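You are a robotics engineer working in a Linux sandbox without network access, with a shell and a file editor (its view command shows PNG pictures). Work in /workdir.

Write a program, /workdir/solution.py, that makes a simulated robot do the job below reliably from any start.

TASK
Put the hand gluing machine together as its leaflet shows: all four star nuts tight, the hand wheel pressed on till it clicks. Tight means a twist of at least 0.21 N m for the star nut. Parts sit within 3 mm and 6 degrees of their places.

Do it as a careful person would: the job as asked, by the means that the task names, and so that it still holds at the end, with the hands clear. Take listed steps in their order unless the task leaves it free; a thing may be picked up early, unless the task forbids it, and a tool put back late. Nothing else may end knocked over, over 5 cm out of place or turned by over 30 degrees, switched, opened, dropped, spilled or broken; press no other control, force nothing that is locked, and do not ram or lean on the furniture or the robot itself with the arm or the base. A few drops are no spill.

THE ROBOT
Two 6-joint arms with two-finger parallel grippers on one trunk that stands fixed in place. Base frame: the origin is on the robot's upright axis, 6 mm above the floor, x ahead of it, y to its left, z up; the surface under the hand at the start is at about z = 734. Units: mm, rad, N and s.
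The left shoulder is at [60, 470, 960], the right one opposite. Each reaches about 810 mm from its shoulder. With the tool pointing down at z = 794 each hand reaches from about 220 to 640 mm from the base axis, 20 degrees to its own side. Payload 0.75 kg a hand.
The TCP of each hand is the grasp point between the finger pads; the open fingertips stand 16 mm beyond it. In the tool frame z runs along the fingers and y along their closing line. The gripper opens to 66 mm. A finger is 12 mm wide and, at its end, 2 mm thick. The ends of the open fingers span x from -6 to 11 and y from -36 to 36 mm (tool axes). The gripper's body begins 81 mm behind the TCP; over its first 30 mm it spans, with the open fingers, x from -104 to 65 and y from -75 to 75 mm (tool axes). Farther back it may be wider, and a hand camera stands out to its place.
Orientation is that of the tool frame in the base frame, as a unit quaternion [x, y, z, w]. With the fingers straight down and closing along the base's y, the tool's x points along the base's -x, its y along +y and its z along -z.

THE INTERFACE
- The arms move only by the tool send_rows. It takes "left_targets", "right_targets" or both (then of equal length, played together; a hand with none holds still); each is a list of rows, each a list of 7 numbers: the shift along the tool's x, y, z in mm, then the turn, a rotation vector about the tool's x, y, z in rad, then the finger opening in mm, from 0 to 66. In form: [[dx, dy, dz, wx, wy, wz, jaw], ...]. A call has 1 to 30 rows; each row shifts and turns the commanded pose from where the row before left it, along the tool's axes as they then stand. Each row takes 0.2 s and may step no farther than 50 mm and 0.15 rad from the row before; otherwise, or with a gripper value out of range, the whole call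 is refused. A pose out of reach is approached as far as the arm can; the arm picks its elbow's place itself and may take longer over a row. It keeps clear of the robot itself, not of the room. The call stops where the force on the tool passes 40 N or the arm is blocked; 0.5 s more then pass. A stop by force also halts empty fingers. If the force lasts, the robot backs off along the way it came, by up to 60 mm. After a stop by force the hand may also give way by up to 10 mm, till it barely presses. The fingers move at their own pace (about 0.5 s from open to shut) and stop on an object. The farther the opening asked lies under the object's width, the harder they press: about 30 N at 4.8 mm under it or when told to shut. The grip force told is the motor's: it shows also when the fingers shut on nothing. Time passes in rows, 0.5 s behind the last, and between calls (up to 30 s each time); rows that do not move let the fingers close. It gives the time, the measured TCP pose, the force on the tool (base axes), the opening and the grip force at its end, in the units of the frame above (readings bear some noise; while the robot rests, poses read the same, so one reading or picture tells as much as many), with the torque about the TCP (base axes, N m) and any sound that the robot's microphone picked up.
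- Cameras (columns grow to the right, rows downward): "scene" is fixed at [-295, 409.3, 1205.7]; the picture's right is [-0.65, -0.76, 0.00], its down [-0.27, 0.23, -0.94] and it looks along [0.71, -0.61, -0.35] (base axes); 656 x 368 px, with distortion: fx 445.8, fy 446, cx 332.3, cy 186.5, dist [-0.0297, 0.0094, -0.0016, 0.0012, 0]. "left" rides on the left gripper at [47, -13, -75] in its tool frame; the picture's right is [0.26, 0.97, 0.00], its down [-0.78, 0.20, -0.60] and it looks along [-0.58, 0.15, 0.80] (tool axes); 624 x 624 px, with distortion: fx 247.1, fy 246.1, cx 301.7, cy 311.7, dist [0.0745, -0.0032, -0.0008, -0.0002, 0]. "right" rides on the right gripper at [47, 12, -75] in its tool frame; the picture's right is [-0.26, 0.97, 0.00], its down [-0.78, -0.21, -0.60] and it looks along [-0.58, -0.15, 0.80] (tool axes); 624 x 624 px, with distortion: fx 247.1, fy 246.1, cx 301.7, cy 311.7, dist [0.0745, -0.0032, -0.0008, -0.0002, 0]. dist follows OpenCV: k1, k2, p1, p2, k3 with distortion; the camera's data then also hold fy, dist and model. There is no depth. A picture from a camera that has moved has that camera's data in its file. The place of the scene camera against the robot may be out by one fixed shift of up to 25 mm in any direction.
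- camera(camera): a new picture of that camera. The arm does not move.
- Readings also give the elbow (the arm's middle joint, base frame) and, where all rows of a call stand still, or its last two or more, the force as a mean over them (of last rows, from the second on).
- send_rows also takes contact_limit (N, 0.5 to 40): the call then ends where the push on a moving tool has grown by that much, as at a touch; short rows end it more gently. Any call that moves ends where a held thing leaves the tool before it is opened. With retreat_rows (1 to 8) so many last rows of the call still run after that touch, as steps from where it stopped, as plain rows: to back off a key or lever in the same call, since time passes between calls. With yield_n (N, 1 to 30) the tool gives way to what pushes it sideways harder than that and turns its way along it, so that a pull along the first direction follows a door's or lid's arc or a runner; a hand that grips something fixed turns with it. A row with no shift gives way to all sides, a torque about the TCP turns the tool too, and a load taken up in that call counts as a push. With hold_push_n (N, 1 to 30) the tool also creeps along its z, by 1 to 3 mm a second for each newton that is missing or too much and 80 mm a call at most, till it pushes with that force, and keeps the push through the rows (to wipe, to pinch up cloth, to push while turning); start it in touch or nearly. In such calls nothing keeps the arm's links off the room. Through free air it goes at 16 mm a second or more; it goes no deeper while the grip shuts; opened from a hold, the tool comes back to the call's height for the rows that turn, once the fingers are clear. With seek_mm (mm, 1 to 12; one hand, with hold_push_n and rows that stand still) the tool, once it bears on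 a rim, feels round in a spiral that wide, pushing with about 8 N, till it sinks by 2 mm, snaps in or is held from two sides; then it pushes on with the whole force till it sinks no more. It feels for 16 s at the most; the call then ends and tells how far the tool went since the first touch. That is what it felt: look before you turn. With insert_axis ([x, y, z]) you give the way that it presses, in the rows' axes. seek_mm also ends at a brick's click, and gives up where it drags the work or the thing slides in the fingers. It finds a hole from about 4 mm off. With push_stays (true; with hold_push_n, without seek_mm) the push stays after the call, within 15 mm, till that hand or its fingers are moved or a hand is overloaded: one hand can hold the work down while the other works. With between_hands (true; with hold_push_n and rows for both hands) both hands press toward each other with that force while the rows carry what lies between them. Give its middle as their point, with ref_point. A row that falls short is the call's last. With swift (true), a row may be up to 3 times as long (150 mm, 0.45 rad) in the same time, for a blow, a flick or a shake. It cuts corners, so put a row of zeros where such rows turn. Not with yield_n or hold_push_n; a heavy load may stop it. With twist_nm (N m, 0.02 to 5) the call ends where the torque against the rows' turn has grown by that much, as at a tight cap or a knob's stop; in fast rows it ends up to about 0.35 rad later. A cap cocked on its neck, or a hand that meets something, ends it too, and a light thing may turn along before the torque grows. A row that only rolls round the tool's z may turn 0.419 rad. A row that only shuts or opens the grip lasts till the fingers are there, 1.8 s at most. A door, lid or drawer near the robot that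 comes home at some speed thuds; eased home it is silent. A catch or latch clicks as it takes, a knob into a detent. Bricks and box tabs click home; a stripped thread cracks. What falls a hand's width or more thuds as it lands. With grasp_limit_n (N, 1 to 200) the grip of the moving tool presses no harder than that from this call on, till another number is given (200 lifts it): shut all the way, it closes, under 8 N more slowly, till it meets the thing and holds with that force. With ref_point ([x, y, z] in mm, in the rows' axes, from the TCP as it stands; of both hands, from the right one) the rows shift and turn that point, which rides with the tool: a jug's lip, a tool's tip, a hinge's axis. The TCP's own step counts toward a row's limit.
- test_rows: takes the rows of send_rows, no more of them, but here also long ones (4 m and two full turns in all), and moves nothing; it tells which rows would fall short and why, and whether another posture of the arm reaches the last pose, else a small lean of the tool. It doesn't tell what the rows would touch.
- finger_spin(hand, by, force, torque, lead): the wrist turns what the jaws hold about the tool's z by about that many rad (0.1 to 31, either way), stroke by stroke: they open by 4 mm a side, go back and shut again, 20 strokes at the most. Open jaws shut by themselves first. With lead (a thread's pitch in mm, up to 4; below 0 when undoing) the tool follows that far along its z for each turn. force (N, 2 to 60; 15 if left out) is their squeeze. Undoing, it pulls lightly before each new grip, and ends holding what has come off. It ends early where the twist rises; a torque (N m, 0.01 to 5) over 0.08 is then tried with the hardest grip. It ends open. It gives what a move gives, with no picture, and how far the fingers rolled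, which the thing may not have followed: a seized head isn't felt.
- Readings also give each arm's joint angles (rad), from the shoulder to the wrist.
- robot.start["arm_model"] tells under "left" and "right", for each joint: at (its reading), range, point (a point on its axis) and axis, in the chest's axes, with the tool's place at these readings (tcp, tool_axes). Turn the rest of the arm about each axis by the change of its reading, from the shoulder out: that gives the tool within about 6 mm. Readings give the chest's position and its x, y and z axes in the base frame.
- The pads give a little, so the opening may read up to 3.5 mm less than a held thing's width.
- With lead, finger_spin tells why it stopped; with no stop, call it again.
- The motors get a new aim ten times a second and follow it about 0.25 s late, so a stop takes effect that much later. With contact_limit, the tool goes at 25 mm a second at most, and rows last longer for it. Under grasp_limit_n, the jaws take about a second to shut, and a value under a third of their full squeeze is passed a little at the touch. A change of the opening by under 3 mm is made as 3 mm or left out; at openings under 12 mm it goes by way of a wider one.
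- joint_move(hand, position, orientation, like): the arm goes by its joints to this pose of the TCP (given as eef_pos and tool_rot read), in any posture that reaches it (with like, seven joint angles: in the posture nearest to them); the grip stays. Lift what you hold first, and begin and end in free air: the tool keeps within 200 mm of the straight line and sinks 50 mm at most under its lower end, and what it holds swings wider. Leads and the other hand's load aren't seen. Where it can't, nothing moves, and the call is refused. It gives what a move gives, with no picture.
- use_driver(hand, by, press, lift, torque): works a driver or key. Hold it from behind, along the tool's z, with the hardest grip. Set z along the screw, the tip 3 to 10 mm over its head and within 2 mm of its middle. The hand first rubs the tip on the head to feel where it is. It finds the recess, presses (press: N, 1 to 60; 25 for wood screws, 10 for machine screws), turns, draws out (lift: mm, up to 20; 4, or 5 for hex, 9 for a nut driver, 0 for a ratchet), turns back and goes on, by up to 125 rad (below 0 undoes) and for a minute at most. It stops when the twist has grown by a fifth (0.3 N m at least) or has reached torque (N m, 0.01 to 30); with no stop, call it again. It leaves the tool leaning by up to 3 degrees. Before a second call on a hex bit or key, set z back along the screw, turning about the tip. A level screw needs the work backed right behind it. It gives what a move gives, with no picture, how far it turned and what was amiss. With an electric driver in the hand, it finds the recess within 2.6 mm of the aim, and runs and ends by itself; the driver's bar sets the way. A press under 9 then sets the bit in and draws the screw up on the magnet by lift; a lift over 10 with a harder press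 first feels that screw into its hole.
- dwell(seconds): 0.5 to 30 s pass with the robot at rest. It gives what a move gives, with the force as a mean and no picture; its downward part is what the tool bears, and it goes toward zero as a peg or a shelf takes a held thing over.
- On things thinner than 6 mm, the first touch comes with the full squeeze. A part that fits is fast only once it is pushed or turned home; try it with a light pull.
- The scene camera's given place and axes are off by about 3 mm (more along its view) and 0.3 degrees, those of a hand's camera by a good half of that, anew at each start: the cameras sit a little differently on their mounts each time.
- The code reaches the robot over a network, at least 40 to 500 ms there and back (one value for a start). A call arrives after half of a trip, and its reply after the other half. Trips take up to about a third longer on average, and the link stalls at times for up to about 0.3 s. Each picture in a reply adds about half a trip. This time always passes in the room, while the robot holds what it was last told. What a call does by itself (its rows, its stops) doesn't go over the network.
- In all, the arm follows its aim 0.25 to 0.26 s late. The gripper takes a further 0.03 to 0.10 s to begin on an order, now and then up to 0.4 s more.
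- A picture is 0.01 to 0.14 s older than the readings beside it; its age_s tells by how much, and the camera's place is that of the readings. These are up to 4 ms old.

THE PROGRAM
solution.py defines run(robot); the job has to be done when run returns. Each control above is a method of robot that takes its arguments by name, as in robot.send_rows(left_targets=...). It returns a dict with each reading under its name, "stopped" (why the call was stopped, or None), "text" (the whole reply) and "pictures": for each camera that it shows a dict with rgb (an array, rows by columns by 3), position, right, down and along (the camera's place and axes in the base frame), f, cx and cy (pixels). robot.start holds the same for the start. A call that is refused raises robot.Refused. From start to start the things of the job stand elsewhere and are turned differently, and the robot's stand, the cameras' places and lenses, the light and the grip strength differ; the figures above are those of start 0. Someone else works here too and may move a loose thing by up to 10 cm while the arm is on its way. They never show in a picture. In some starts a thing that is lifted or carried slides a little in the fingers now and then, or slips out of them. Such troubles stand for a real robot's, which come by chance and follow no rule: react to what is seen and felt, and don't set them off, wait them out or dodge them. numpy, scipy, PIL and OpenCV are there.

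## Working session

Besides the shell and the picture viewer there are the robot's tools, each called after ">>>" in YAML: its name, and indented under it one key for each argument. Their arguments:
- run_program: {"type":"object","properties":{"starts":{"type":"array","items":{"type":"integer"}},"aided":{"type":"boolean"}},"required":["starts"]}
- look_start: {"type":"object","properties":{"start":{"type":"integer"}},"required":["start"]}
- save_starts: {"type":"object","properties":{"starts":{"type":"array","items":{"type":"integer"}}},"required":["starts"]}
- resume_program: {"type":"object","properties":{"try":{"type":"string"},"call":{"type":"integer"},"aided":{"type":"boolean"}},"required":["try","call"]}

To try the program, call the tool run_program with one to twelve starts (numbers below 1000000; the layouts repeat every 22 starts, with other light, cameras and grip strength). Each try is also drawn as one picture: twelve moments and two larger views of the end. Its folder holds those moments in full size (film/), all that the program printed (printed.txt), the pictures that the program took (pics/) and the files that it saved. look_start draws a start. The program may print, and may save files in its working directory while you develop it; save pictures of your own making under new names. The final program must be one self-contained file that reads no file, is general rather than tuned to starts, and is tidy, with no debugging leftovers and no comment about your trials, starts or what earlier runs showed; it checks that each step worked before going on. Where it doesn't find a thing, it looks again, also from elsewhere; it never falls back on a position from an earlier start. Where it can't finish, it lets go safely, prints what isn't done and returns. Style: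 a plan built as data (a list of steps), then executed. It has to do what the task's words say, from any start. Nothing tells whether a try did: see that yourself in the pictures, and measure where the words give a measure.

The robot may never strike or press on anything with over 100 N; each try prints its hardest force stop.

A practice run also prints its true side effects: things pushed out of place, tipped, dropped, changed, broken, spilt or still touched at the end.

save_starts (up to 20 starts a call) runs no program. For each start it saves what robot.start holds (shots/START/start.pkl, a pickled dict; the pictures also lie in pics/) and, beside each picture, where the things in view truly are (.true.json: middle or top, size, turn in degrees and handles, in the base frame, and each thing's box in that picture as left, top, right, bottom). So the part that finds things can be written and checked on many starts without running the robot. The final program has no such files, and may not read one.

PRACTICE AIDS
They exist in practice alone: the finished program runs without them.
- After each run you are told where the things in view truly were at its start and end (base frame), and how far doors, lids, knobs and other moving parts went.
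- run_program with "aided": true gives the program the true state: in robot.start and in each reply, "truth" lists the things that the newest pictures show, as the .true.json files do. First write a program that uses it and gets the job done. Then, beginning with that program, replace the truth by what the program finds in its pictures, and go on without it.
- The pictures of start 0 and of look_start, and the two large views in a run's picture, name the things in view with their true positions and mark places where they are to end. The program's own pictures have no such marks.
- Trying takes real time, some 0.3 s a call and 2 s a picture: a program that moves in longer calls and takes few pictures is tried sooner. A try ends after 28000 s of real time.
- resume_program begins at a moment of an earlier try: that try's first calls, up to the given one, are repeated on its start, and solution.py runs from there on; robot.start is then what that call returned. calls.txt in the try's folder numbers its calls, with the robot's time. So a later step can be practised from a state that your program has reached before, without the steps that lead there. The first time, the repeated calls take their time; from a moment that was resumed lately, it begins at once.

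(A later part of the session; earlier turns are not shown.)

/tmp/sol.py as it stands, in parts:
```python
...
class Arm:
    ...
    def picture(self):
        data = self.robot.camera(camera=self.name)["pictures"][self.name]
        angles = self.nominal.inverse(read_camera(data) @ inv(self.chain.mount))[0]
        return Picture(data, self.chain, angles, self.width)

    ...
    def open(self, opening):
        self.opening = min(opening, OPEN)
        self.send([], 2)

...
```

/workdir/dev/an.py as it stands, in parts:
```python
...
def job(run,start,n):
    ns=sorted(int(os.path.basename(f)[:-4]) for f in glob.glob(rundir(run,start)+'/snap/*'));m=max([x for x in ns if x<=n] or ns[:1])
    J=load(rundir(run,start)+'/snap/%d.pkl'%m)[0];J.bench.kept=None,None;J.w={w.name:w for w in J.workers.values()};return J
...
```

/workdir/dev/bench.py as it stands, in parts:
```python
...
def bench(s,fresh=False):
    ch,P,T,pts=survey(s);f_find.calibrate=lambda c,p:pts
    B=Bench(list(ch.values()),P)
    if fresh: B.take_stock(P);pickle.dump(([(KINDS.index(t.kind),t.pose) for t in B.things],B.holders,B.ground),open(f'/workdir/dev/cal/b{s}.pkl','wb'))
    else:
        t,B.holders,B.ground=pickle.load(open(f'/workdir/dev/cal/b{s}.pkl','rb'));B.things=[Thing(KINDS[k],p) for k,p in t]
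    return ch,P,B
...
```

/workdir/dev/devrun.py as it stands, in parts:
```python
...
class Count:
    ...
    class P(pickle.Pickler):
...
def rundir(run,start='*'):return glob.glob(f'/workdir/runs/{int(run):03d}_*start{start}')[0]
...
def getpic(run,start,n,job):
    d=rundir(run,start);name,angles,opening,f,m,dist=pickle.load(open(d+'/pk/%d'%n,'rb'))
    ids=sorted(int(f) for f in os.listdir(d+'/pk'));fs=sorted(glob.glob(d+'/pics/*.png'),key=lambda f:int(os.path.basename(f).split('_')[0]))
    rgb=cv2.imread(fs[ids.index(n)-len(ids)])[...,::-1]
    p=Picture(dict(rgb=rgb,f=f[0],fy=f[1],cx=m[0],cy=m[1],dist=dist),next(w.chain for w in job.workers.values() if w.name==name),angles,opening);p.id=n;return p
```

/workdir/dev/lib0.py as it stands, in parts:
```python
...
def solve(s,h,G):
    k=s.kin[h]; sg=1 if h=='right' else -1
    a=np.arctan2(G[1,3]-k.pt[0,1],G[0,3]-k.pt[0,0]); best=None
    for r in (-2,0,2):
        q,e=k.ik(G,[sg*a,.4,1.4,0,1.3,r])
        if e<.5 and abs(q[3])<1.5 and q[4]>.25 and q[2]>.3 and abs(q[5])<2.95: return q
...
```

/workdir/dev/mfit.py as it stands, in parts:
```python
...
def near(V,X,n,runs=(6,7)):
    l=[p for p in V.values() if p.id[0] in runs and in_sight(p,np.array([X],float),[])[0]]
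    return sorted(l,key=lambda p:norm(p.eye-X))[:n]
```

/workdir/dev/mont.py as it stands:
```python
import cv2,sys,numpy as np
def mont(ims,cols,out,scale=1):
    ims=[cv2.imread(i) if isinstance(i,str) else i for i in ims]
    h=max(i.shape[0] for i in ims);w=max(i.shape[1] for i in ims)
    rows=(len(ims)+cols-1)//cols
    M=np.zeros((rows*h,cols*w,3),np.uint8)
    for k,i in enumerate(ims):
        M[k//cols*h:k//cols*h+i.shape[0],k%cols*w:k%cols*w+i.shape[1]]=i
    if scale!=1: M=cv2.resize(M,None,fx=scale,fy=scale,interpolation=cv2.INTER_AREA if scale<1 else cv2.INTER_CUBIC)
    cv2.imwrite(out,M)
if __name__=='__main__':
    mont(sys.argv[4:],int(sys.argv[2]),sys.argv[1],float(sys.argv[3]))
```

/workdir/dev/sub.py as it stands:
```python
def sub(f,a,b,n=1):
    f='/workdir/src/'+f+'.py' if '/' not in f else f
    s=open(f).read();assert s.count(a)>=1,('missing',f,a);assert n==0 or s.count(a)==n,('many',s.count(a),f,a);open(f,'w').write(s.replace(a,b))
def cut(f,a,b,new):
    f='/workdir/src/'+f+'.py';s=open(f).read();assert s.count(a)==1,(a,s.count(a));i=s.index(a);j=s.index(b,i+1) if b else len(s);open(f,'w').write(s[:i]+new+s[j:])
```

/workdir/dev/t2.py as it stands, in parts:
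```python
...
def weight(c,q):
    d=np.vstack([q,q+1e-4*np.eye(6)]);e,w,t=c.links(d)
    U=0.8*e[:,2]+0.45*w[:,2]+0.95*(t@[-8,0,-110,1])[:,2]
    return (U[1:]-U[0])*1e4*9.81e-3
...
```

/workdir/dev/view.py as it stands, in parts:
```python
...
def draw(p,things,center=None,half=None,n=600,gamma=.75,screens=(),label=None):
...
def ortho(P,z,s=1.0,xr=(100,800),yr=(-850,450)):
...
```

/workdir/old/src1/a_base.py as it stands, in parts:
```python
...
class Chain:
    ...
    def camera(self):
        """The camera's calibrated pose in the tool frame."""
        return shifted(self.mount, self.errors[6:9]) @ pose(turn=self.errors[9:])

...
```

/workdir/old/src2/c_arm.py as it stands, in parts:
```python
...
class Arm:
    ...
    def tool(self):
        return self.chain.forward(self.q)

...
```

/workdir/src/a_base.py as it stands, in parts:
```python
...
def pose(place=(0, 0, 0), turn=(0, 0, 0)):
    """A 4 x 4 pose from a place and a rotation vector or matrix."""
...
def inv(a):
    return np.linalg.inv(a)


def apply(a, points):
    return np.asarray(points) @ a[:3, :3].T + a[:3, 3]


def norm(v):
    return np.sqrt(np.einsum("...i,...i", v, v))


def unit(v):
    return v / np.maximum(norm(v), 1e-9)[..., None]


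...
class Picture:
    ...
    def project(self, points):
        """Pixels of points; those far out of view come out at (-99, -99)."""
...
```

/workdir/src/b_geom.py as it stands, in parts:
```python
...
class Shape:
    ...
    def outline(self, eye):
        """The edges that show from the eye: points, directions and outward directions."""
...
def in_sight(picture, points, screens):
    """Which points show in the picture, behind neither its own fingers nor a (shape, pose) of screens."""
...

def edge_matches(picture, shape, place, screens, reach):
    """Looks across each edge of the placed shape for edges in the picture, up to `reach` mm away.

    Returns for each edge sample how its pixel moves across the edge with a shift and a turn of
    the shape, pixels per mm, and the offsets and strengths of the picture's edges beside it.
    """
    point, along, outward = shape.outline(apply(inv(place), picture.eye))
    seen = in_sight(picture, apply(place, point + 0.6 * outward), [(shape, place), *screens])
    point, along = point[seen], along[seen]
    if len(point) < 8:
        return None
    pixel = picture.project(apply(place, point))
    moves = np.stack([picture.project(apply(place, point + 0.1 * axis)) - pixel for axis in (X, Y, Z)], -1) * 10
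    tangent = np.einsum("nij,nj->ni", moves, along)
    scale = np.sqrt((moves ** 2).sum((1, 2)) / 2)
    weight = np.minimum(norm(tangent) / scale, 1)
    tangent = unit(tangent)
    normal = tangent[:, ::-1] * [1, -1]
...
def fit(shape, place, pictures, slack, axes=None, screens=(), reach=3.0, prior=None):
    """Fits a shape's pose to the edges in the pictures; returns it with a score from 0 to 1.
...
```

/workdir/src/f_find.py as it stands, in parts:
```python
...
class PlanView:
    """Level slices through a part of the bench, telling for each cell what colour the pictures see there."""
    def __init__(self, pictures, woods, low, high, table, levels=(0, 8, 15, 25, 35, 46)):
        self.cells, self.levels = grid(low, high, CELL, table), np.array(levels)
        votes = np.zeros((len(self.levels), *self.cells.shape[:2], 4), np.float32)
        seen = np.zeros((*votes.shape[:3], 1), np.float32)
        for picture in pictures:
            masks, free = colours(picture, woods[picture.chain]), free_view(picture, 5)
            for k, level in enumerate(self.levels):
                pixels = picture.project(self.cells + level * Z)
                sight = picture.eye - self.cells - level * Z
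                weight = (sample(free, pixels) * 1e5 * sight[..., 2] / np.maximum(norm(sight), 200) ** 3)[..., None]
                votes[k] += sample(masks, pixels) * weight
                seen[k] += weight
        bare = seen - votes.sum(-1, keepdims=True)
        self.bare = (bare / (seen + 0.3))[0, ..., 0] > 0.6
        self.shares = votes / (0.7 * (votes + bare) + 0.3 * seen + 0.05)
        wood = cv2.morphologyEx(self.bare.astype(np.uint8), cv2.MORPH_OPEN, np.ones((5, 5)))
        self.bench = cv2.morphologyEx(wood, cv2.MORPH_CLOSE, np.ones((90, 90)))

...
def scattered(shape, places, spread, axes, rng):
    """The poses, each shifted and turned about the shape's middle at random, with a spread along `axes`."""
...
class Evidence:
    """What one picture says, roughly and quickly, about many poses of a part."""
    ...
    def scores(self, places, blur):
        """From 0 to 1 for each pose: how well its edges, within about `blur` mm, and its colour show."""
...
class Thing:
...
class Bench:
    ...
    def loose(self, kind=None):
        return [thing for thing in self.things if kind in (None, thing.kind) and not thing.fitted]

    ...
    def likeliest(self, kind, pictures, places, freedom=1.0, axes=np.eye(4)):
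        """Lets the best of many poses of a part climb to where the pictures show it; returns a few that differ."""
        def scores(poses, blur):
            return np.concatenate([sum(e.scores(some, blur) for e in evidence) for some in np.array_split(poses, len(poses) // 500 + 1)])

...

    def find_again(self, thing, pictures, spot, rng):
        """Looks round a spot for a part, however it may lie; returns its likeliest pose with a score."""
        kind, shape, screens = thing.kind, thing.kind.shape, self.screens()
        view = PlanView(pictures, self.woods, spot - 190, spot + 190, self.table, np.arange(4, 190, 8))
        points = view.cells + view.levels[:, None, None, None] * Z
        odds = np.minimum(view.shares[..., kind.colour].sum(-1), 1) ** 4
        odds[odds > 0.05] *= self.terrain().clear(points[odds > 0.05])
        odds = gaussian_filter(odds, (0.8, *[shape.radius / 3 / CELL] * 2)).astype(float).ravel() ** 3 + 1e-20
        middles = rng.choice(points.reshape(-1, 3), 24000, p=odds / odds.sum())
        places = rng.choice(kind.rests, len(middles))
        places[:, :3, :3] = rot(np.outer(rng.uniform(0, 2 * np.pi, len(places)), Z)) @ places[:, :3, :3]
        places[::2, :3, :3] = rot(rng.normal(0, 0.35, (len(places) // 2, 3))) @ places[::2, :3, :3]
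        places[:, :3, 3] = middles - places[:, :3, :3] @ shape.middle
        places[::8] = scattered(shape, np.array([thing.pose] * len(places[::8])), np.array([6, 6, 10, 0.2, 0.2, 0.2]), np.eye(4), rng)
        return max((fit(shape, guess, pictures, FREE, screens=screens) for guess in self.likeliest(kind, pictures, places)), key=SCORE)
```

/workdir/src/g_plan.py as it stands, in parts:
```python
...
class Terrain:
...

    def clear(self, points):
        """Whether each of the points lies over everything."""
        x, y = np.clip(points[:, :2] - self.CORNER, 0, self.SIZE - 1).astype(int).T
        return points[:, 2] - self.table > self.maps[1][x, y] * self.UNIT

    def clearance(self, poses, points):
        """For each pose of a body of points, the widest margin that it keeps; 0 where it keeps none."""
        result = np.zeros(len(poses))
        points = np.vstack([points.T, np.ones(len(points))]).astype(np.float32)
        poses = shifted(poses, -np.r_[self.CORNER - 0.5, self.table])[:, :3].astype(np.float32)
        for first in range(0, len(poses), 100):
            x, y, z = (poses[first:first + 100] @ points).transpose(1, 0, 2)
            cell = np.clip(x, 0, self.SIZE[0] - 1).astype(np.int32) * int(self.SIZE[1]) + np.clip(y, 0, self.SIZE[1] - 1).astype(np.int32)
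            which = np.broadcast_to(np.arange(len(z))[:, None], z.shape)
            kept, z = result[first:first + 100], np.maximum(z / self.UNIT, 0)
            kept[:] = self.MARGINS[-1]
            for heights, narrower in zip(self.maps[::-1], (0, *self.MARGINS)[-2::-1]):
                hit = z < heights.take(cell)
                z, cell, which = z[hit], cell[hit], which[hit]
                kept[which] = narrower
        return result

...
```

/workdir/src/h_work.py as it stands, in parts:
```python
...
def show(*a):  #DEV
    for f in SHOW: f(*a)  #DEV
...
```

View /workdir/start0/pics/000_scene.png

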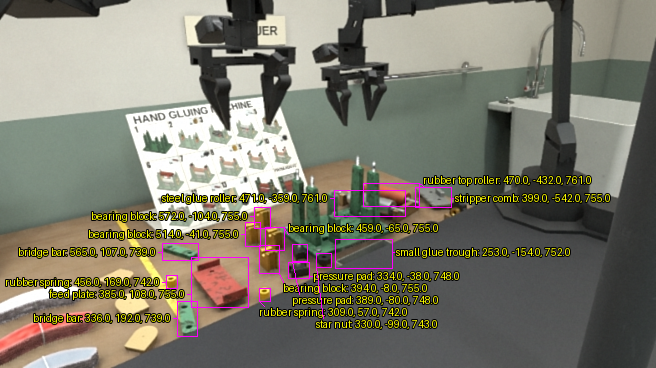

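```bash
cd /workdir/dev; cat > /tmp/e.py <<'EOF'
from sub import *
sub('f_find','''        seen = np.zeros((*votes.shape[:3], 1), np.float32)
''','''        seen, self.looks = np.zeros((*votes.shape[:3], 1), np.float32), np.zeros(votes.shape[:3], np.uint8)
''')
sub('f_find','''                seen[k] += weight
''','''                seen[k] += weight
                self.looks[k] += weight[..., 0] > 0
''')
cut('g_plan','    def clear(self, points):','    def clearance','''    def rise(self, points, margin):
        """How far each of the points lies over everything, swollen by one of the margins."""
        x, y = np.clip(points[:, :2] - self.CORNER, 0, self.SIZE - 1).astype(int).T
        return points[:, 2] - self.table - self.maps[self.MARGINS.index(margin)][x, y] * self.UNIT

''')
cut('f_find','    def find_again(',None,'''    def find_again(self, thing, pictures, spot, rng):
        """Looks round a spot for a part, however it may lie; returns its likeliest pose with a score."""
        kind, shape, screens, terrain = thing.kind, thing.kind.shape, self.screens(), self.terrain()
        view = PlanView(pictures, self.woods, spot - 190, spot + 190, self.table, np.arange(4, 190, 8))
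        points = (view.cells + view.levels[:, None, None, None] * Z).reshape(-1, 3)
        odds = np.minimum(view.shares[..., kind.colour].sum(-1), 1) ** 4 * (view.looks > 2)
        odds *= ((terrain.rise(points, 2) > 0) & (terrain.rise(points, 1) < min(1.5 * shape.radius, 45))).reshape(odds.shape)
        odds = gaussian_filter(odds, (0.8, *[shape.radius / 3 / CELL] * 2)).astype(float).ravel() ** 3 + 1e-20
        middles = rng.choice(points, 24000, p=odds / odds.sum())
        self.dbg = middles  #DEV
        places = rng.choice(kind.rests, len(middles))
        places[:, :3, :3] = rot(np.outer(rng.uniform(0, 2 * np.pi, len(places)), Z)) @ places[:, :3, :3]
        places[::2, :3, :3] = rot(rng.normal(0, 0.35, (len(places) // 2, 3))) @ places[::2, :3, :3]
        places[:, :3, 3] = middles - places[:, :3, :3] @ shape.middle
        places[::8] = scattered(shape, np.array([thing.pose] * len(places[::8])), np.array([6, 6, 10, 0.2, 0.2, 0.2]), np.eye(4), rng)
        return max((fit(shape, guess, pictures, FREE, screens=screens) for guess in self.likeliest(kind, pictures, places)), key=SCORE)
''')
EOF
python /tmp/e.py 2>&1 || (PYTHONPATH=. python /tmp/e.py)
cat > t22.py <<'EOF'
from an import *
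from mont import mont
out=[]
for run,st,n,kind,*near in eval(sys.argv[1]):
    J=job(run,st,n-1);B=J.bench;ids=sorted(int(f) for f in os.listdir(rundir(run,st)+'/pk'));P=[getpic(run,st,k,J) for k in [k for k in ids if k<=n][-5:]]
    d=np.array([p.tool[:3,:3]@unit(p.chain.camera[:3,2]+.6*Z) for p in P]);A=np.eye(3)-d[:,:,None]*d[:,None];spot=np.linalg.solve(A.sum(0),sum(a@p.eye for a,p in zip(A,P)))
    c=B.loose(kind)
    if near: th=c[near[0]]
    else:
        J2=job(run,st,n+400);th=max(c,key=lambda t:min([norm(t.middle-o.middle) for o in J2.bench.things]))
    print([t.middle for t in c],'removed',th.middle,'spot',spot)
    B.things.remove(th);t=time.time()
    for seed in range(2):
        pl,sc=B.find_again(th,P,spot,np.random.default_rng(seed));print(run,st,n,kind.name,apply(pl,kind.shape.middle),np.round(pl[2,:3]*10),'%.2f %.0fs'%(sc,time.time()-t),flush=True)
    o=ortho(P,B.table+8,1.27,(spot[0]-190,spot[0]+190),(spot[1]-190,spot[1]+190))[:300,:300].copy();out.append(o.copy())
    for m in B.dbg[:3000]:
        u,v=((spot[:2]+190-m[:2])/1.27).astype(int);cv2.circle(o,(int(v),int(u)),0,(255,0,255) if m[2]<B.table+30 else (255,255,0))
    out.append(o)
    for p in P[:3]:out.append(draw(p,[(kind.shape,pl)],n=300,half=kind.shape.radius*1.6,label='%d %.2f'%(n,sc)))
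mont(out,5,'/tmp/a.png')
EOF
rm -f /tmp/a.png; OMP_NUM_THREADS=1 python t22.py "[(22,6,448,PAD),(21,0,1020,NUT),(22,8,347,PAD),(22,10,243,BLOCK),(22,9,1146,WHEEL)]"
```

```text
Traceback (most recent call last):
  File "/tmp/e.py", line 1, in <module>
    from sub import *
ModuleNotFoundError: No module named 'sub'
[array([ 579.2, -111.7,  755.1])] removed [ 579.2 -111.7  755.1] spot [ 572.9 -329.6  759.4]
22 6 448 pressure pad [ 569.6 -332.9  750.8] [ 0. -4. -9.] 0.73 3s
22 6 448 pressure pad [ 569.5 -332.9  750.7] [-0.  4. -9.] 0.73 6s
[array([308. ,  12. , 744.5]), array([356.4, -24.5, 744.2])] removed [356.4 -24.5 744.2] spot [ 478.4 -410.6  757. ]
21 0 1020 star nut [ 479.5 -415.3  749.3] [ 6. -4.  7.] 0.73 3s
21 0 1020 star nut [ 479.5 -415.3  749.3] [ 6. -4.  7.] 0.73 6s
[array([ 476.8, -109.5,  746.2])] removed [ 476.8 -109.5  746.2] spot [ 331.8 -182.2  754. ]
22 8 347 pressure pad [ 332.4 -179.1  746.1] [ 5.  0. -9.] 0.58 3s
22 8 347 pressure pad [ 332.3 -179.1  746. ] [ 5. -0. -9.] 0.58 6s
[array([ 394.7, -246.8,  761.6])] removed [ 394.7 -246.8  761.6] spot [ 289.6 -540.7  760.9]
22 10 243 bearing block [ 310.8 -383.2  752.8] [ 0. 10. -0.] 0.63 3s
22 10 243 bearing block [ 310.8 -383.2  752.8] [ 0. 10. -0.] 0.64 6s
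[array([ 356.9, -517.9,  767.9])] removed [ 356.9 -517.9  767.9] spot [ 236.3 -349.6  759.2]
22 9 1146 hand wheel [ 235.3 -347.5  750.7] [ -0. -10.   0.] 0.78 3s
22 9 1146 hand wheel [ 235.3 -347.5  750.7] [ -0. -10.   0.] 0.78 6s
```

View /tmp/a.png

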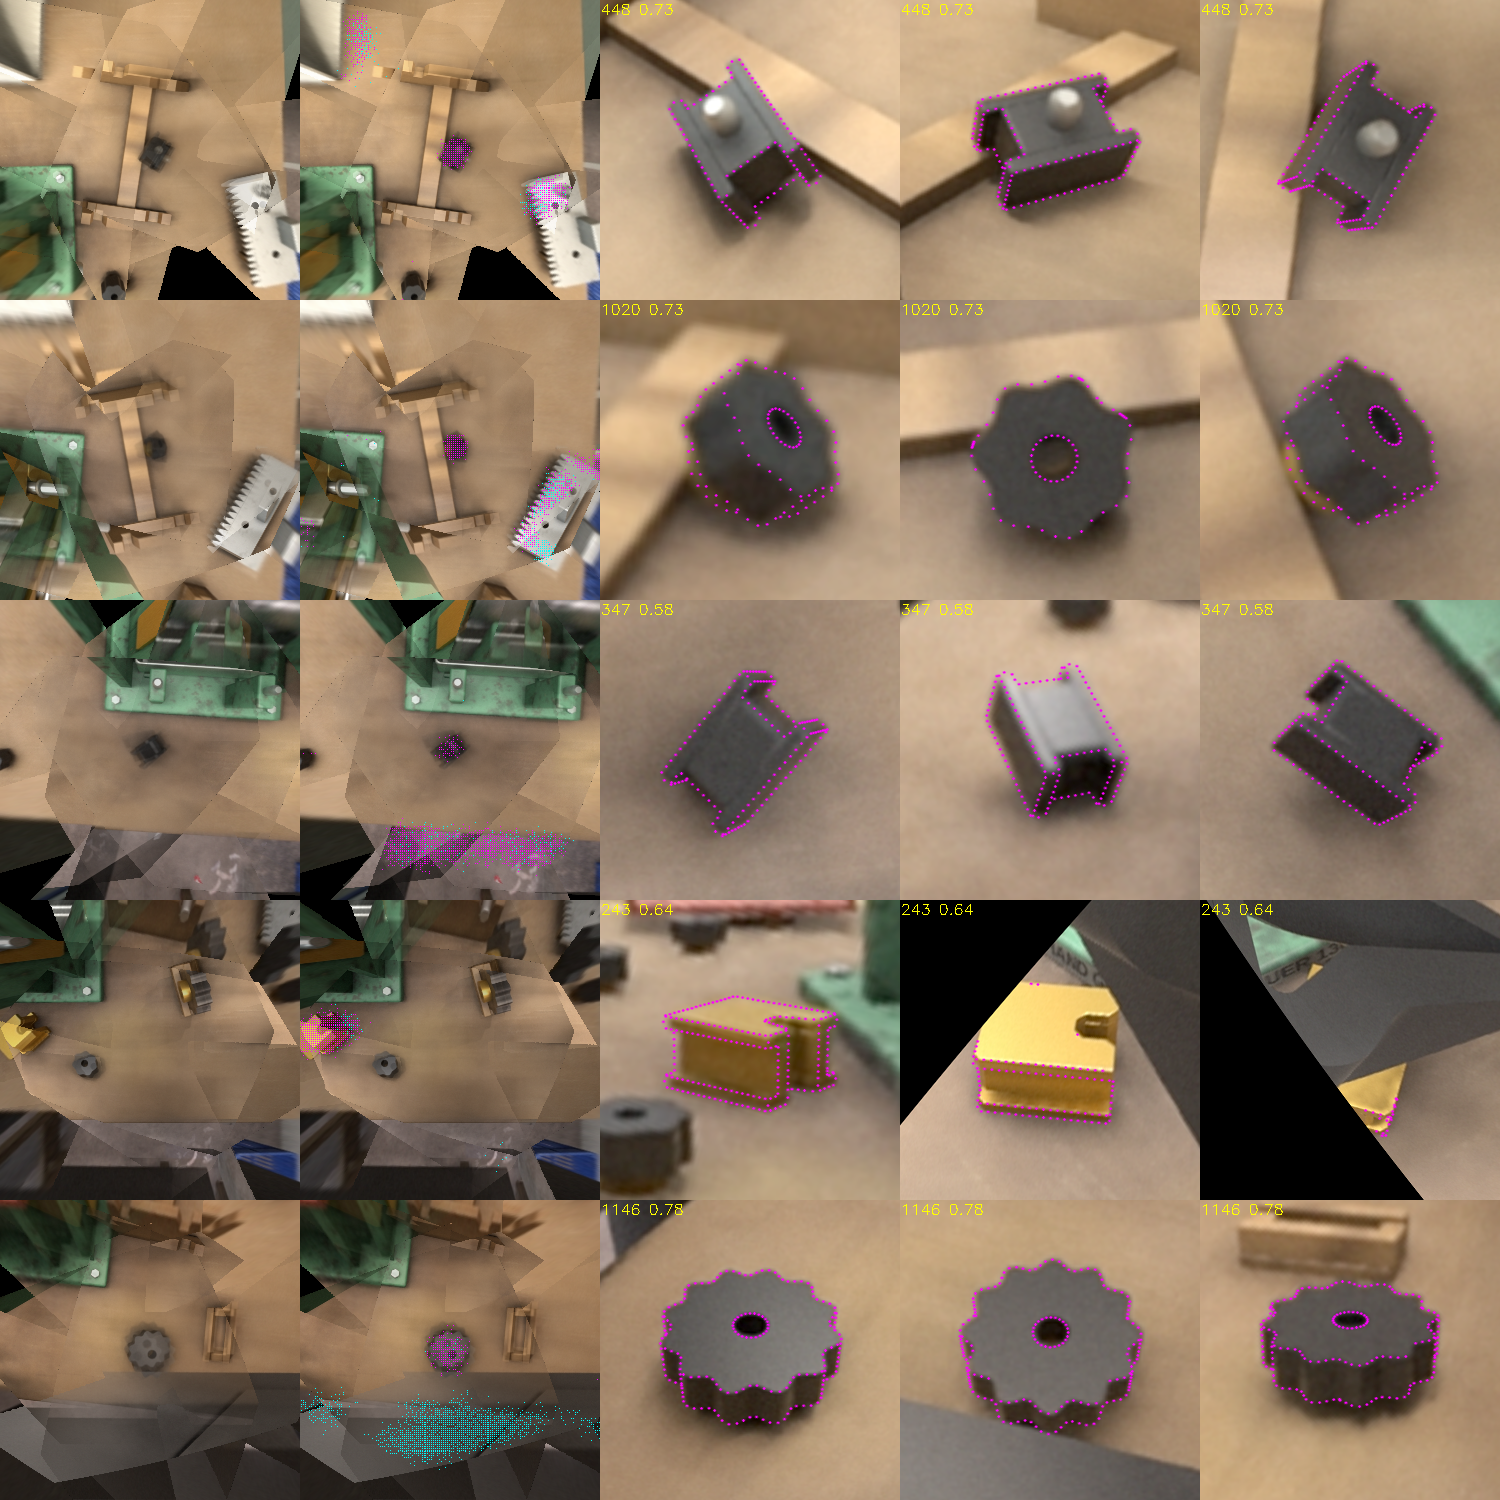

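```bash
cd /workdir/dev; cat > /tmp/e.py <<'EOF'
from sub import *
cut('f_find','    def find_again(',None,'''    def find_again(self, thing, pictures, spot, rng):
        """Looks round a spot for a part, however it may lie; returns its likeliest pose with a score."""
        kind, shape, screens, terrain = thing.kind, thing.kind.shape, self.screens(), self.terrain()
        view = PlanView(pictures, self.woods, spot - 190, spot + 190, self.table, np.arange(4, 190, 8))
        points = (view.cells + view.levels[:, None, None, None] * Z).reshape(-1, 3)
        odds = np.minimum(view.shares[..., kind.colour].sum(-1), 1) ** 4
        resting = (terrain.rise(points, 2) > 0) & (terrain.rise(points, 1) < min(1.5 * shape.radius, 45))
        blur = np.array([0, 1, 1]) * shape.radius / CELL
        odds = gaussian_filter(odds * (view.looks > 2) * resting.reshape(odds.shape), blur / 3 + 0.8) * (1 - gaussian_filter(odds, blur))
        odds = odds.astype(float).ravel().clip(1e-6) ** 3
        middles = rng.choice(points, 24000, p=odds / odds.sum())
        self.dbg = middles  #DEV
        places = rng.choice(kind.rests, len(middles))
        places[:, :3, :3] = rot(np.outer(rng.uniform(0, 2 * np.pi, len(places)), Z)) @ places[:, :3, :3]
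        places[::2, :3, :3] = rot(rng.normal(0, 0.35, (len(places) // 2, 3))) @ places[::2, :3, :3]
        places[:, :3, 3] = middles - places[:, :3, :3] @ shape.middle
        places[::8] = scattered(shape, np.array([thing.pose] * len(places[::8])), np.array([6, 6, 10, 0.2, 0.2, 0.2]), np.eye(4), rng)
        best = max((fit(shape, guess, pictures, FREE, screens=screens) for guess in self.likeliest(kind, pictures, places)), key=SCORE)
        body = shape.solids[0].mean(0)
        others = [fit(shape, best[0] @ pose(body, np.pi * axis) @ pose(-body), pictures, FREE, screens=screens) for axis in (X, Y, Z)]
        print('%.2f' % best[1], [(np.round(p[2, :3], 1), '%.2f' % s) for p, s in others])  #DEV
        return max([best, *others], key=SCORE)
''')
EOF
PYTHONPATH=. python /tmp/e.py
rm -f /tmp/a.png; OMP_NUM_THREADS=1 python t22.py "[(22,6,448,PAD),(22,8,381,PAD),(22,5,525,BAR,0),(22,4,741,NUT),(21,0,395,SPRING)]"
```

```text
[array([ 579.2, -111.7,  755.1])] removed [ 579.2 -111.7  755.1] spot [ 572.9 -329.6  759.4]
0.73 [(array([-0. , -0.4,  0.9]), '0.72'), (array([0. , 0.4, 0.9]), '0.72'), (array([ 0. , -0.4, -0.9]), '0.73')]
22 6 448 pressure pad [ 569.5 -332.9  750.8] [ 0. -4. -9.] 0.73 3s
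0.73 [(array([-0. , -0.4,  0.9]), '0.72'), (array([0. , 0.4, 0.9]), '0.72'), (array([ 0. , -0.4, -0.9]), '0.73')]
22 6 448 pressure pad [ 569.5 -332.9  750.7] [-0.  4. -9.] 0.73 6s
[array([ 332.3, -179. ,  746.1])] removed [ 332.3 -179.   746.1] spot [ 538.  -422.1  753.2]
0.61 [(array([ 0.,  0., -1.]), '0.60'), (array([-0., -0., -1.]), '0.60'), (array([0., 0., 1.]), '0.61')]
22 8 381 pressure pad [ 559.2 -389.7  746.8] [-0. -0. 10.] 0.61 3s
0.61 [(array([ 0.,  0., -1.]), '0.60'), (array([-0., -0., -1.]), '0.60'), (array([0., 0., 1.]), '0.61')]
22 8 381 pressure pad [ 559.2 -389.7  746.8] [-0. -0. 10.] 0.61 6s
[array([544.4,  95.8, 742.6]), array([380.7,   9.5, 743.2])] removed [544.4  95.8 742.6] spot [398.1 -19.7 758.8]
0.90 [(array([-0., -0.,  1.]), '0.87'), (array([0., 0., 1.]), '0.87'), (array([ 0., -0., -1.]), '0.89')]
22 5 525 bridge bar [405.7  -1.8 742.7] [ -0.   0. -10.] 0.90 4s
0.90 [(array([0., 0., 1.]), '0.87'), (array([-0., -0.,  1.]), '0.87'), (array([-0.,  0., -1.]), '0.90')]
22 5 525 bridge bar [405.7  -1.8 742.7] [ -0.   0. -10.] 0.90 7s
[array([ 340.4, -416.6,  749.1]), array([313.9, -96.9, 749.1]), array([ 244.1, -482.5,  749.4]), array([450.2, 181. , 749.1])] removed [313.9 -96.9 749.1] spot [ 510.8 -127.1  759.6]
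0.47 [(array([-0.6, -0.4,  0.7]), '0.41'), (array([0.5, 0.5, 0.7]), '0.39'), (array([ 0.4, -0.5, -0.8]), '0.36')]
22 4 741 star nut [704.8 -61.1 764.1] [-5.  5. -7.] 0.47 3s
0.52 [(array([ 0.6,  0.3, -0.7]), '0.40'), (array([-0.6, -0.3, -0.7]), '0.21'), (array([-0.7,  0.3,  0.7]), '0.24')]
22 4 741 star nut [696.1 -91.3 748.1] [ 6. -3.  7.] 0.52 7s
[array([317.4,  -3.4, 744.1])] removed [317.4  -3.4 744.1] spot [319.2  -3.9 758.4]
0.86 [(array([-0.,  0., -1.]), '0.83'), (array([ 0., -0., -1.]), '0.83'), (array([ 0., -0.,  1.]), '0.86')]
21 0 395 rubber spring [373.4 -59.  744.1] [ 0. -0. 10.] 0.86 3s
0.86 [(array([-0.,  0., -1.]), '0.82'), (array([ 0., -0., -1.]), '0.83'), (array([0., 0., 1.]), '0.86')]
21 0 395 rubber spring [373.4 -59.  744.1] [-0. -0. 10.] 0.86 6s
```

View /tmp/a.png

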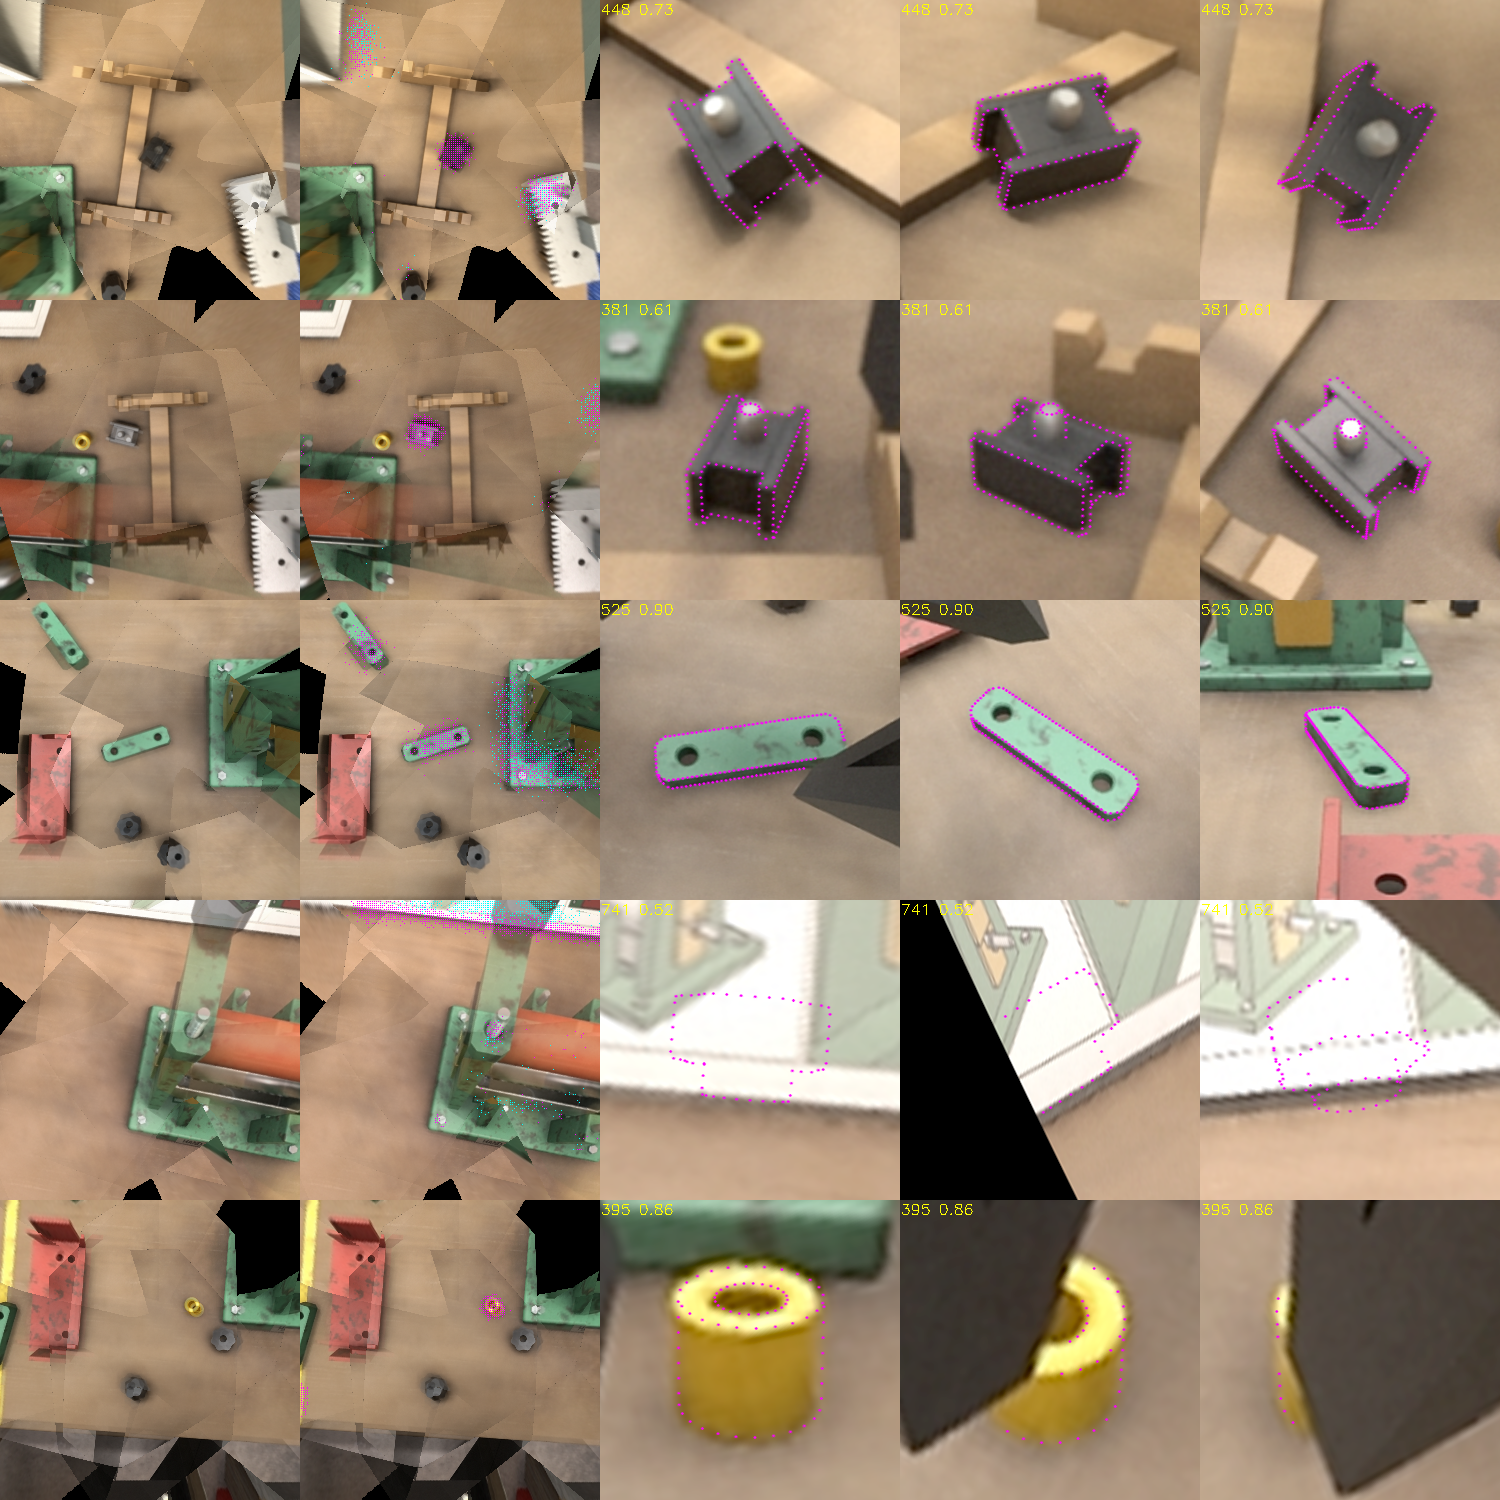

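```bash
cd /workdir/dev; cat > /tmp/e.py <<'EOF'
from sub import *
cut('f_find','        best = max((fit(shape, guess, pictures, FREE',None,'''        place, _ = best_fit(shape, self.likeliest(kind, pictures, places), pictures, FREE, screens=screens)
        body = shape.solids[0].mean(0)
        return best_fit(shape, [place @ pose(body, np.pi * axis) @ pose(-body) for axis in np.eye(4, 3)], pictures, FREE, screens=screens)
''')
sub('b_geom','''def edge_matches(picture, shape, place, screens, reach):''','''def shown_edges(picture, shape, place, screens):
    """Points and directions of those edges of a placed shape that the picture should show."""
    point, along, outward = shape.outline(apply(inv(place), picture.eye))
    seen = in_sight(picture, apply(place, point + 0.6 * outward), [(shape, place), *screens])
    return point[seen], along[seen]


def edge_matches(picture, shape, place, screens, reach):''')
sub('b_geom','''    point, along, outward = shape.outline(apply(inv(place), picture.eye))
    seen = in_sight(picture, apply(place, point + 0.6 * outward), [(shape, place), *screens])
    point, along = point[seen], along[seen]
    if len''','''    point, along = shown_edges(picture, shape, place, screens)
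    if len''')
open('/workdir/src/b_geom.py','a').write('''

def best_fit(shape, guesses, pictures, slack, axes=None, screens=(), **options):
    """Of the fits from several guesses, the one that explains the most edges."""
    def support(found):
        return (found[1] - 0.35) * sum(len(shown_edges(picture, shape, found[0], screens)[0]) for picture in pictures) ** 0.7

    return max((fit(shape, guess, pictures, slack, axes, screens, **options) for guess in guesses), key=support)
''')
EOF
PYTHONPATH=. python /tmp/e.py
cat > t23.py <<'EOF'
from an import *
from mont import mont
out=[]
for run,st,n in eval(sys.argv[1]):
    J=job(run,st,n+1);B=J.bench;ids=sorted(int(f) for f in os.listdir(rundir(run,st)+'/pk'));P=[getpic(run,st,k,J) for k in [k for k in ids if k<=n][-5:]]
    d=np.array([p.tool[:3,:3]@unit(p.chain.camera[:3,2]+.6*Z) for p in P]);A=np.eye(3)-d[:,:,None]*d[:,None];spot=np.linalg.solve(A.sum(0),sum(a@p.eye for a,p in zip(A,P)))
    o=[]
    for kind in KINDS:
        pl,sc=B.find_again(Thing(kind,B.frame),P,spot,np.random.default_rng(0))
        ev=np.mean([Evidence(kind,p,B.woods[p.chain]).scores(pl[None],0.6)[0] for p in P]);o.append('%s %.2f/%.2f'%(kind.name.split()[-1][:3],sc,ev))
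        if sc>0.47:out.append(draw(min(P,key=lambda p:norm(p.project(pl[:3,3])-312)),[(kind.shape,pl)],n=240,half=kind.shape.radius*1.6,label='%d %s %.2f'%(n,kind.name,sc)))
    print(run,st,n,*o,flush=True)
mont(out,6,'/tmp/a.png')
EOF
OMP_NUM_THREADS=1 python t22.py "[(22,6,448,PAD),(22,8,381,PAD),(22,8,347,PAD),(21,0,1020,NUT)]" | grep -v removed; rm -f /tmp/a.png; OMP_NUM_THREADS=1 python t23.py "[(22,8,381),(22,8,347),(21,0,395),(22,4,72),(22,10,243)]"
```

```text
22 6 448 pressure pad [ 567.4 -336.3  759.2] [-0. -4.  9.] 0.72 4s
22 6 448 pressure pad [ 567.4 -336.3  759.2] [0. 4. 9.] 0.72 7s
22 8 381 pressure pad [ 559.2 -389.7  746.8] [-0. -0. 10.] 0.61 3s
22 8 381 pressure pad [ 559.2 -389.7  746.8] [-0. -0. 10.] 0.61 7s
22 8 347 pressure pad [ 332.4 -179.1  746.1] [-5. -0. -9.] 0.58 3s
22 8 347 pressure pad [ 332.4 -179.1  746.1] [-5. -0. -9.] 0.58 7s
21 0 1020 star nut [ 479.5 -415.2  749.3] [ 6. -4.  7.] 0.73 3s
21 0 1020 star nut [ 479.5 -415.3  749.3] [ 6. -4.  7.] 0.73 7s
22 8 381 tro 0.63/0.16 com 0.45/0.25 rol 0.39/0.15 pla 0.66/0.21 rol 0.36/0.21 bar 0.72/0.32 spr 0.84/0.55 blo 0.32/0.17 whe 0.22/0.17 pad 0.61/0.52 nut 0.43/0.36
22 8 347 tro 0.73/0.21 com 0.47/0.24 rol 0.33/0.16 pla 0.41/0.21 rol 0.25/0.19 bar 0.43/0.36 spr 0.35/0.20 blo 0.74/0.21 whe 0.31/0.21 pad 0.32/0.23 nut 0.66/0.35
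21 0 395 tro 0.47/0.32 com 0.34/0.27 rol 0.37/0.27 pla 0.75/0.48 rol 0.44/0.25 bar 0.72/0.36 spr 0.86/0.59 blo 0.22/0.16 whe 0.31/0.19 pad 0.31/0.21 nut 0.81/0.64
22 4 72 tro 0.42/0.27 com 0.49/0.31 rol 0.36/0.25 pla 0.81/0.61 rol 0.37/0.24 bar 0.87/0.62 spr 0.41/0.29 blo 0.77/0.60 whe 0.34/0.26 pad 0.35/0.27 nut 0.85/0.59
22 10 243 tro 0.40/0.29 com 0.33/0.24 rol 0.31/0.16 pla 0.32/0.15 rol 0.35/0.24 bar 0.70/0.47 spr 0.51/0.30 blo 0.64/0.48 whe 0.65/0.48 pad 0.43/0.24 nut 0.37/0.23
```

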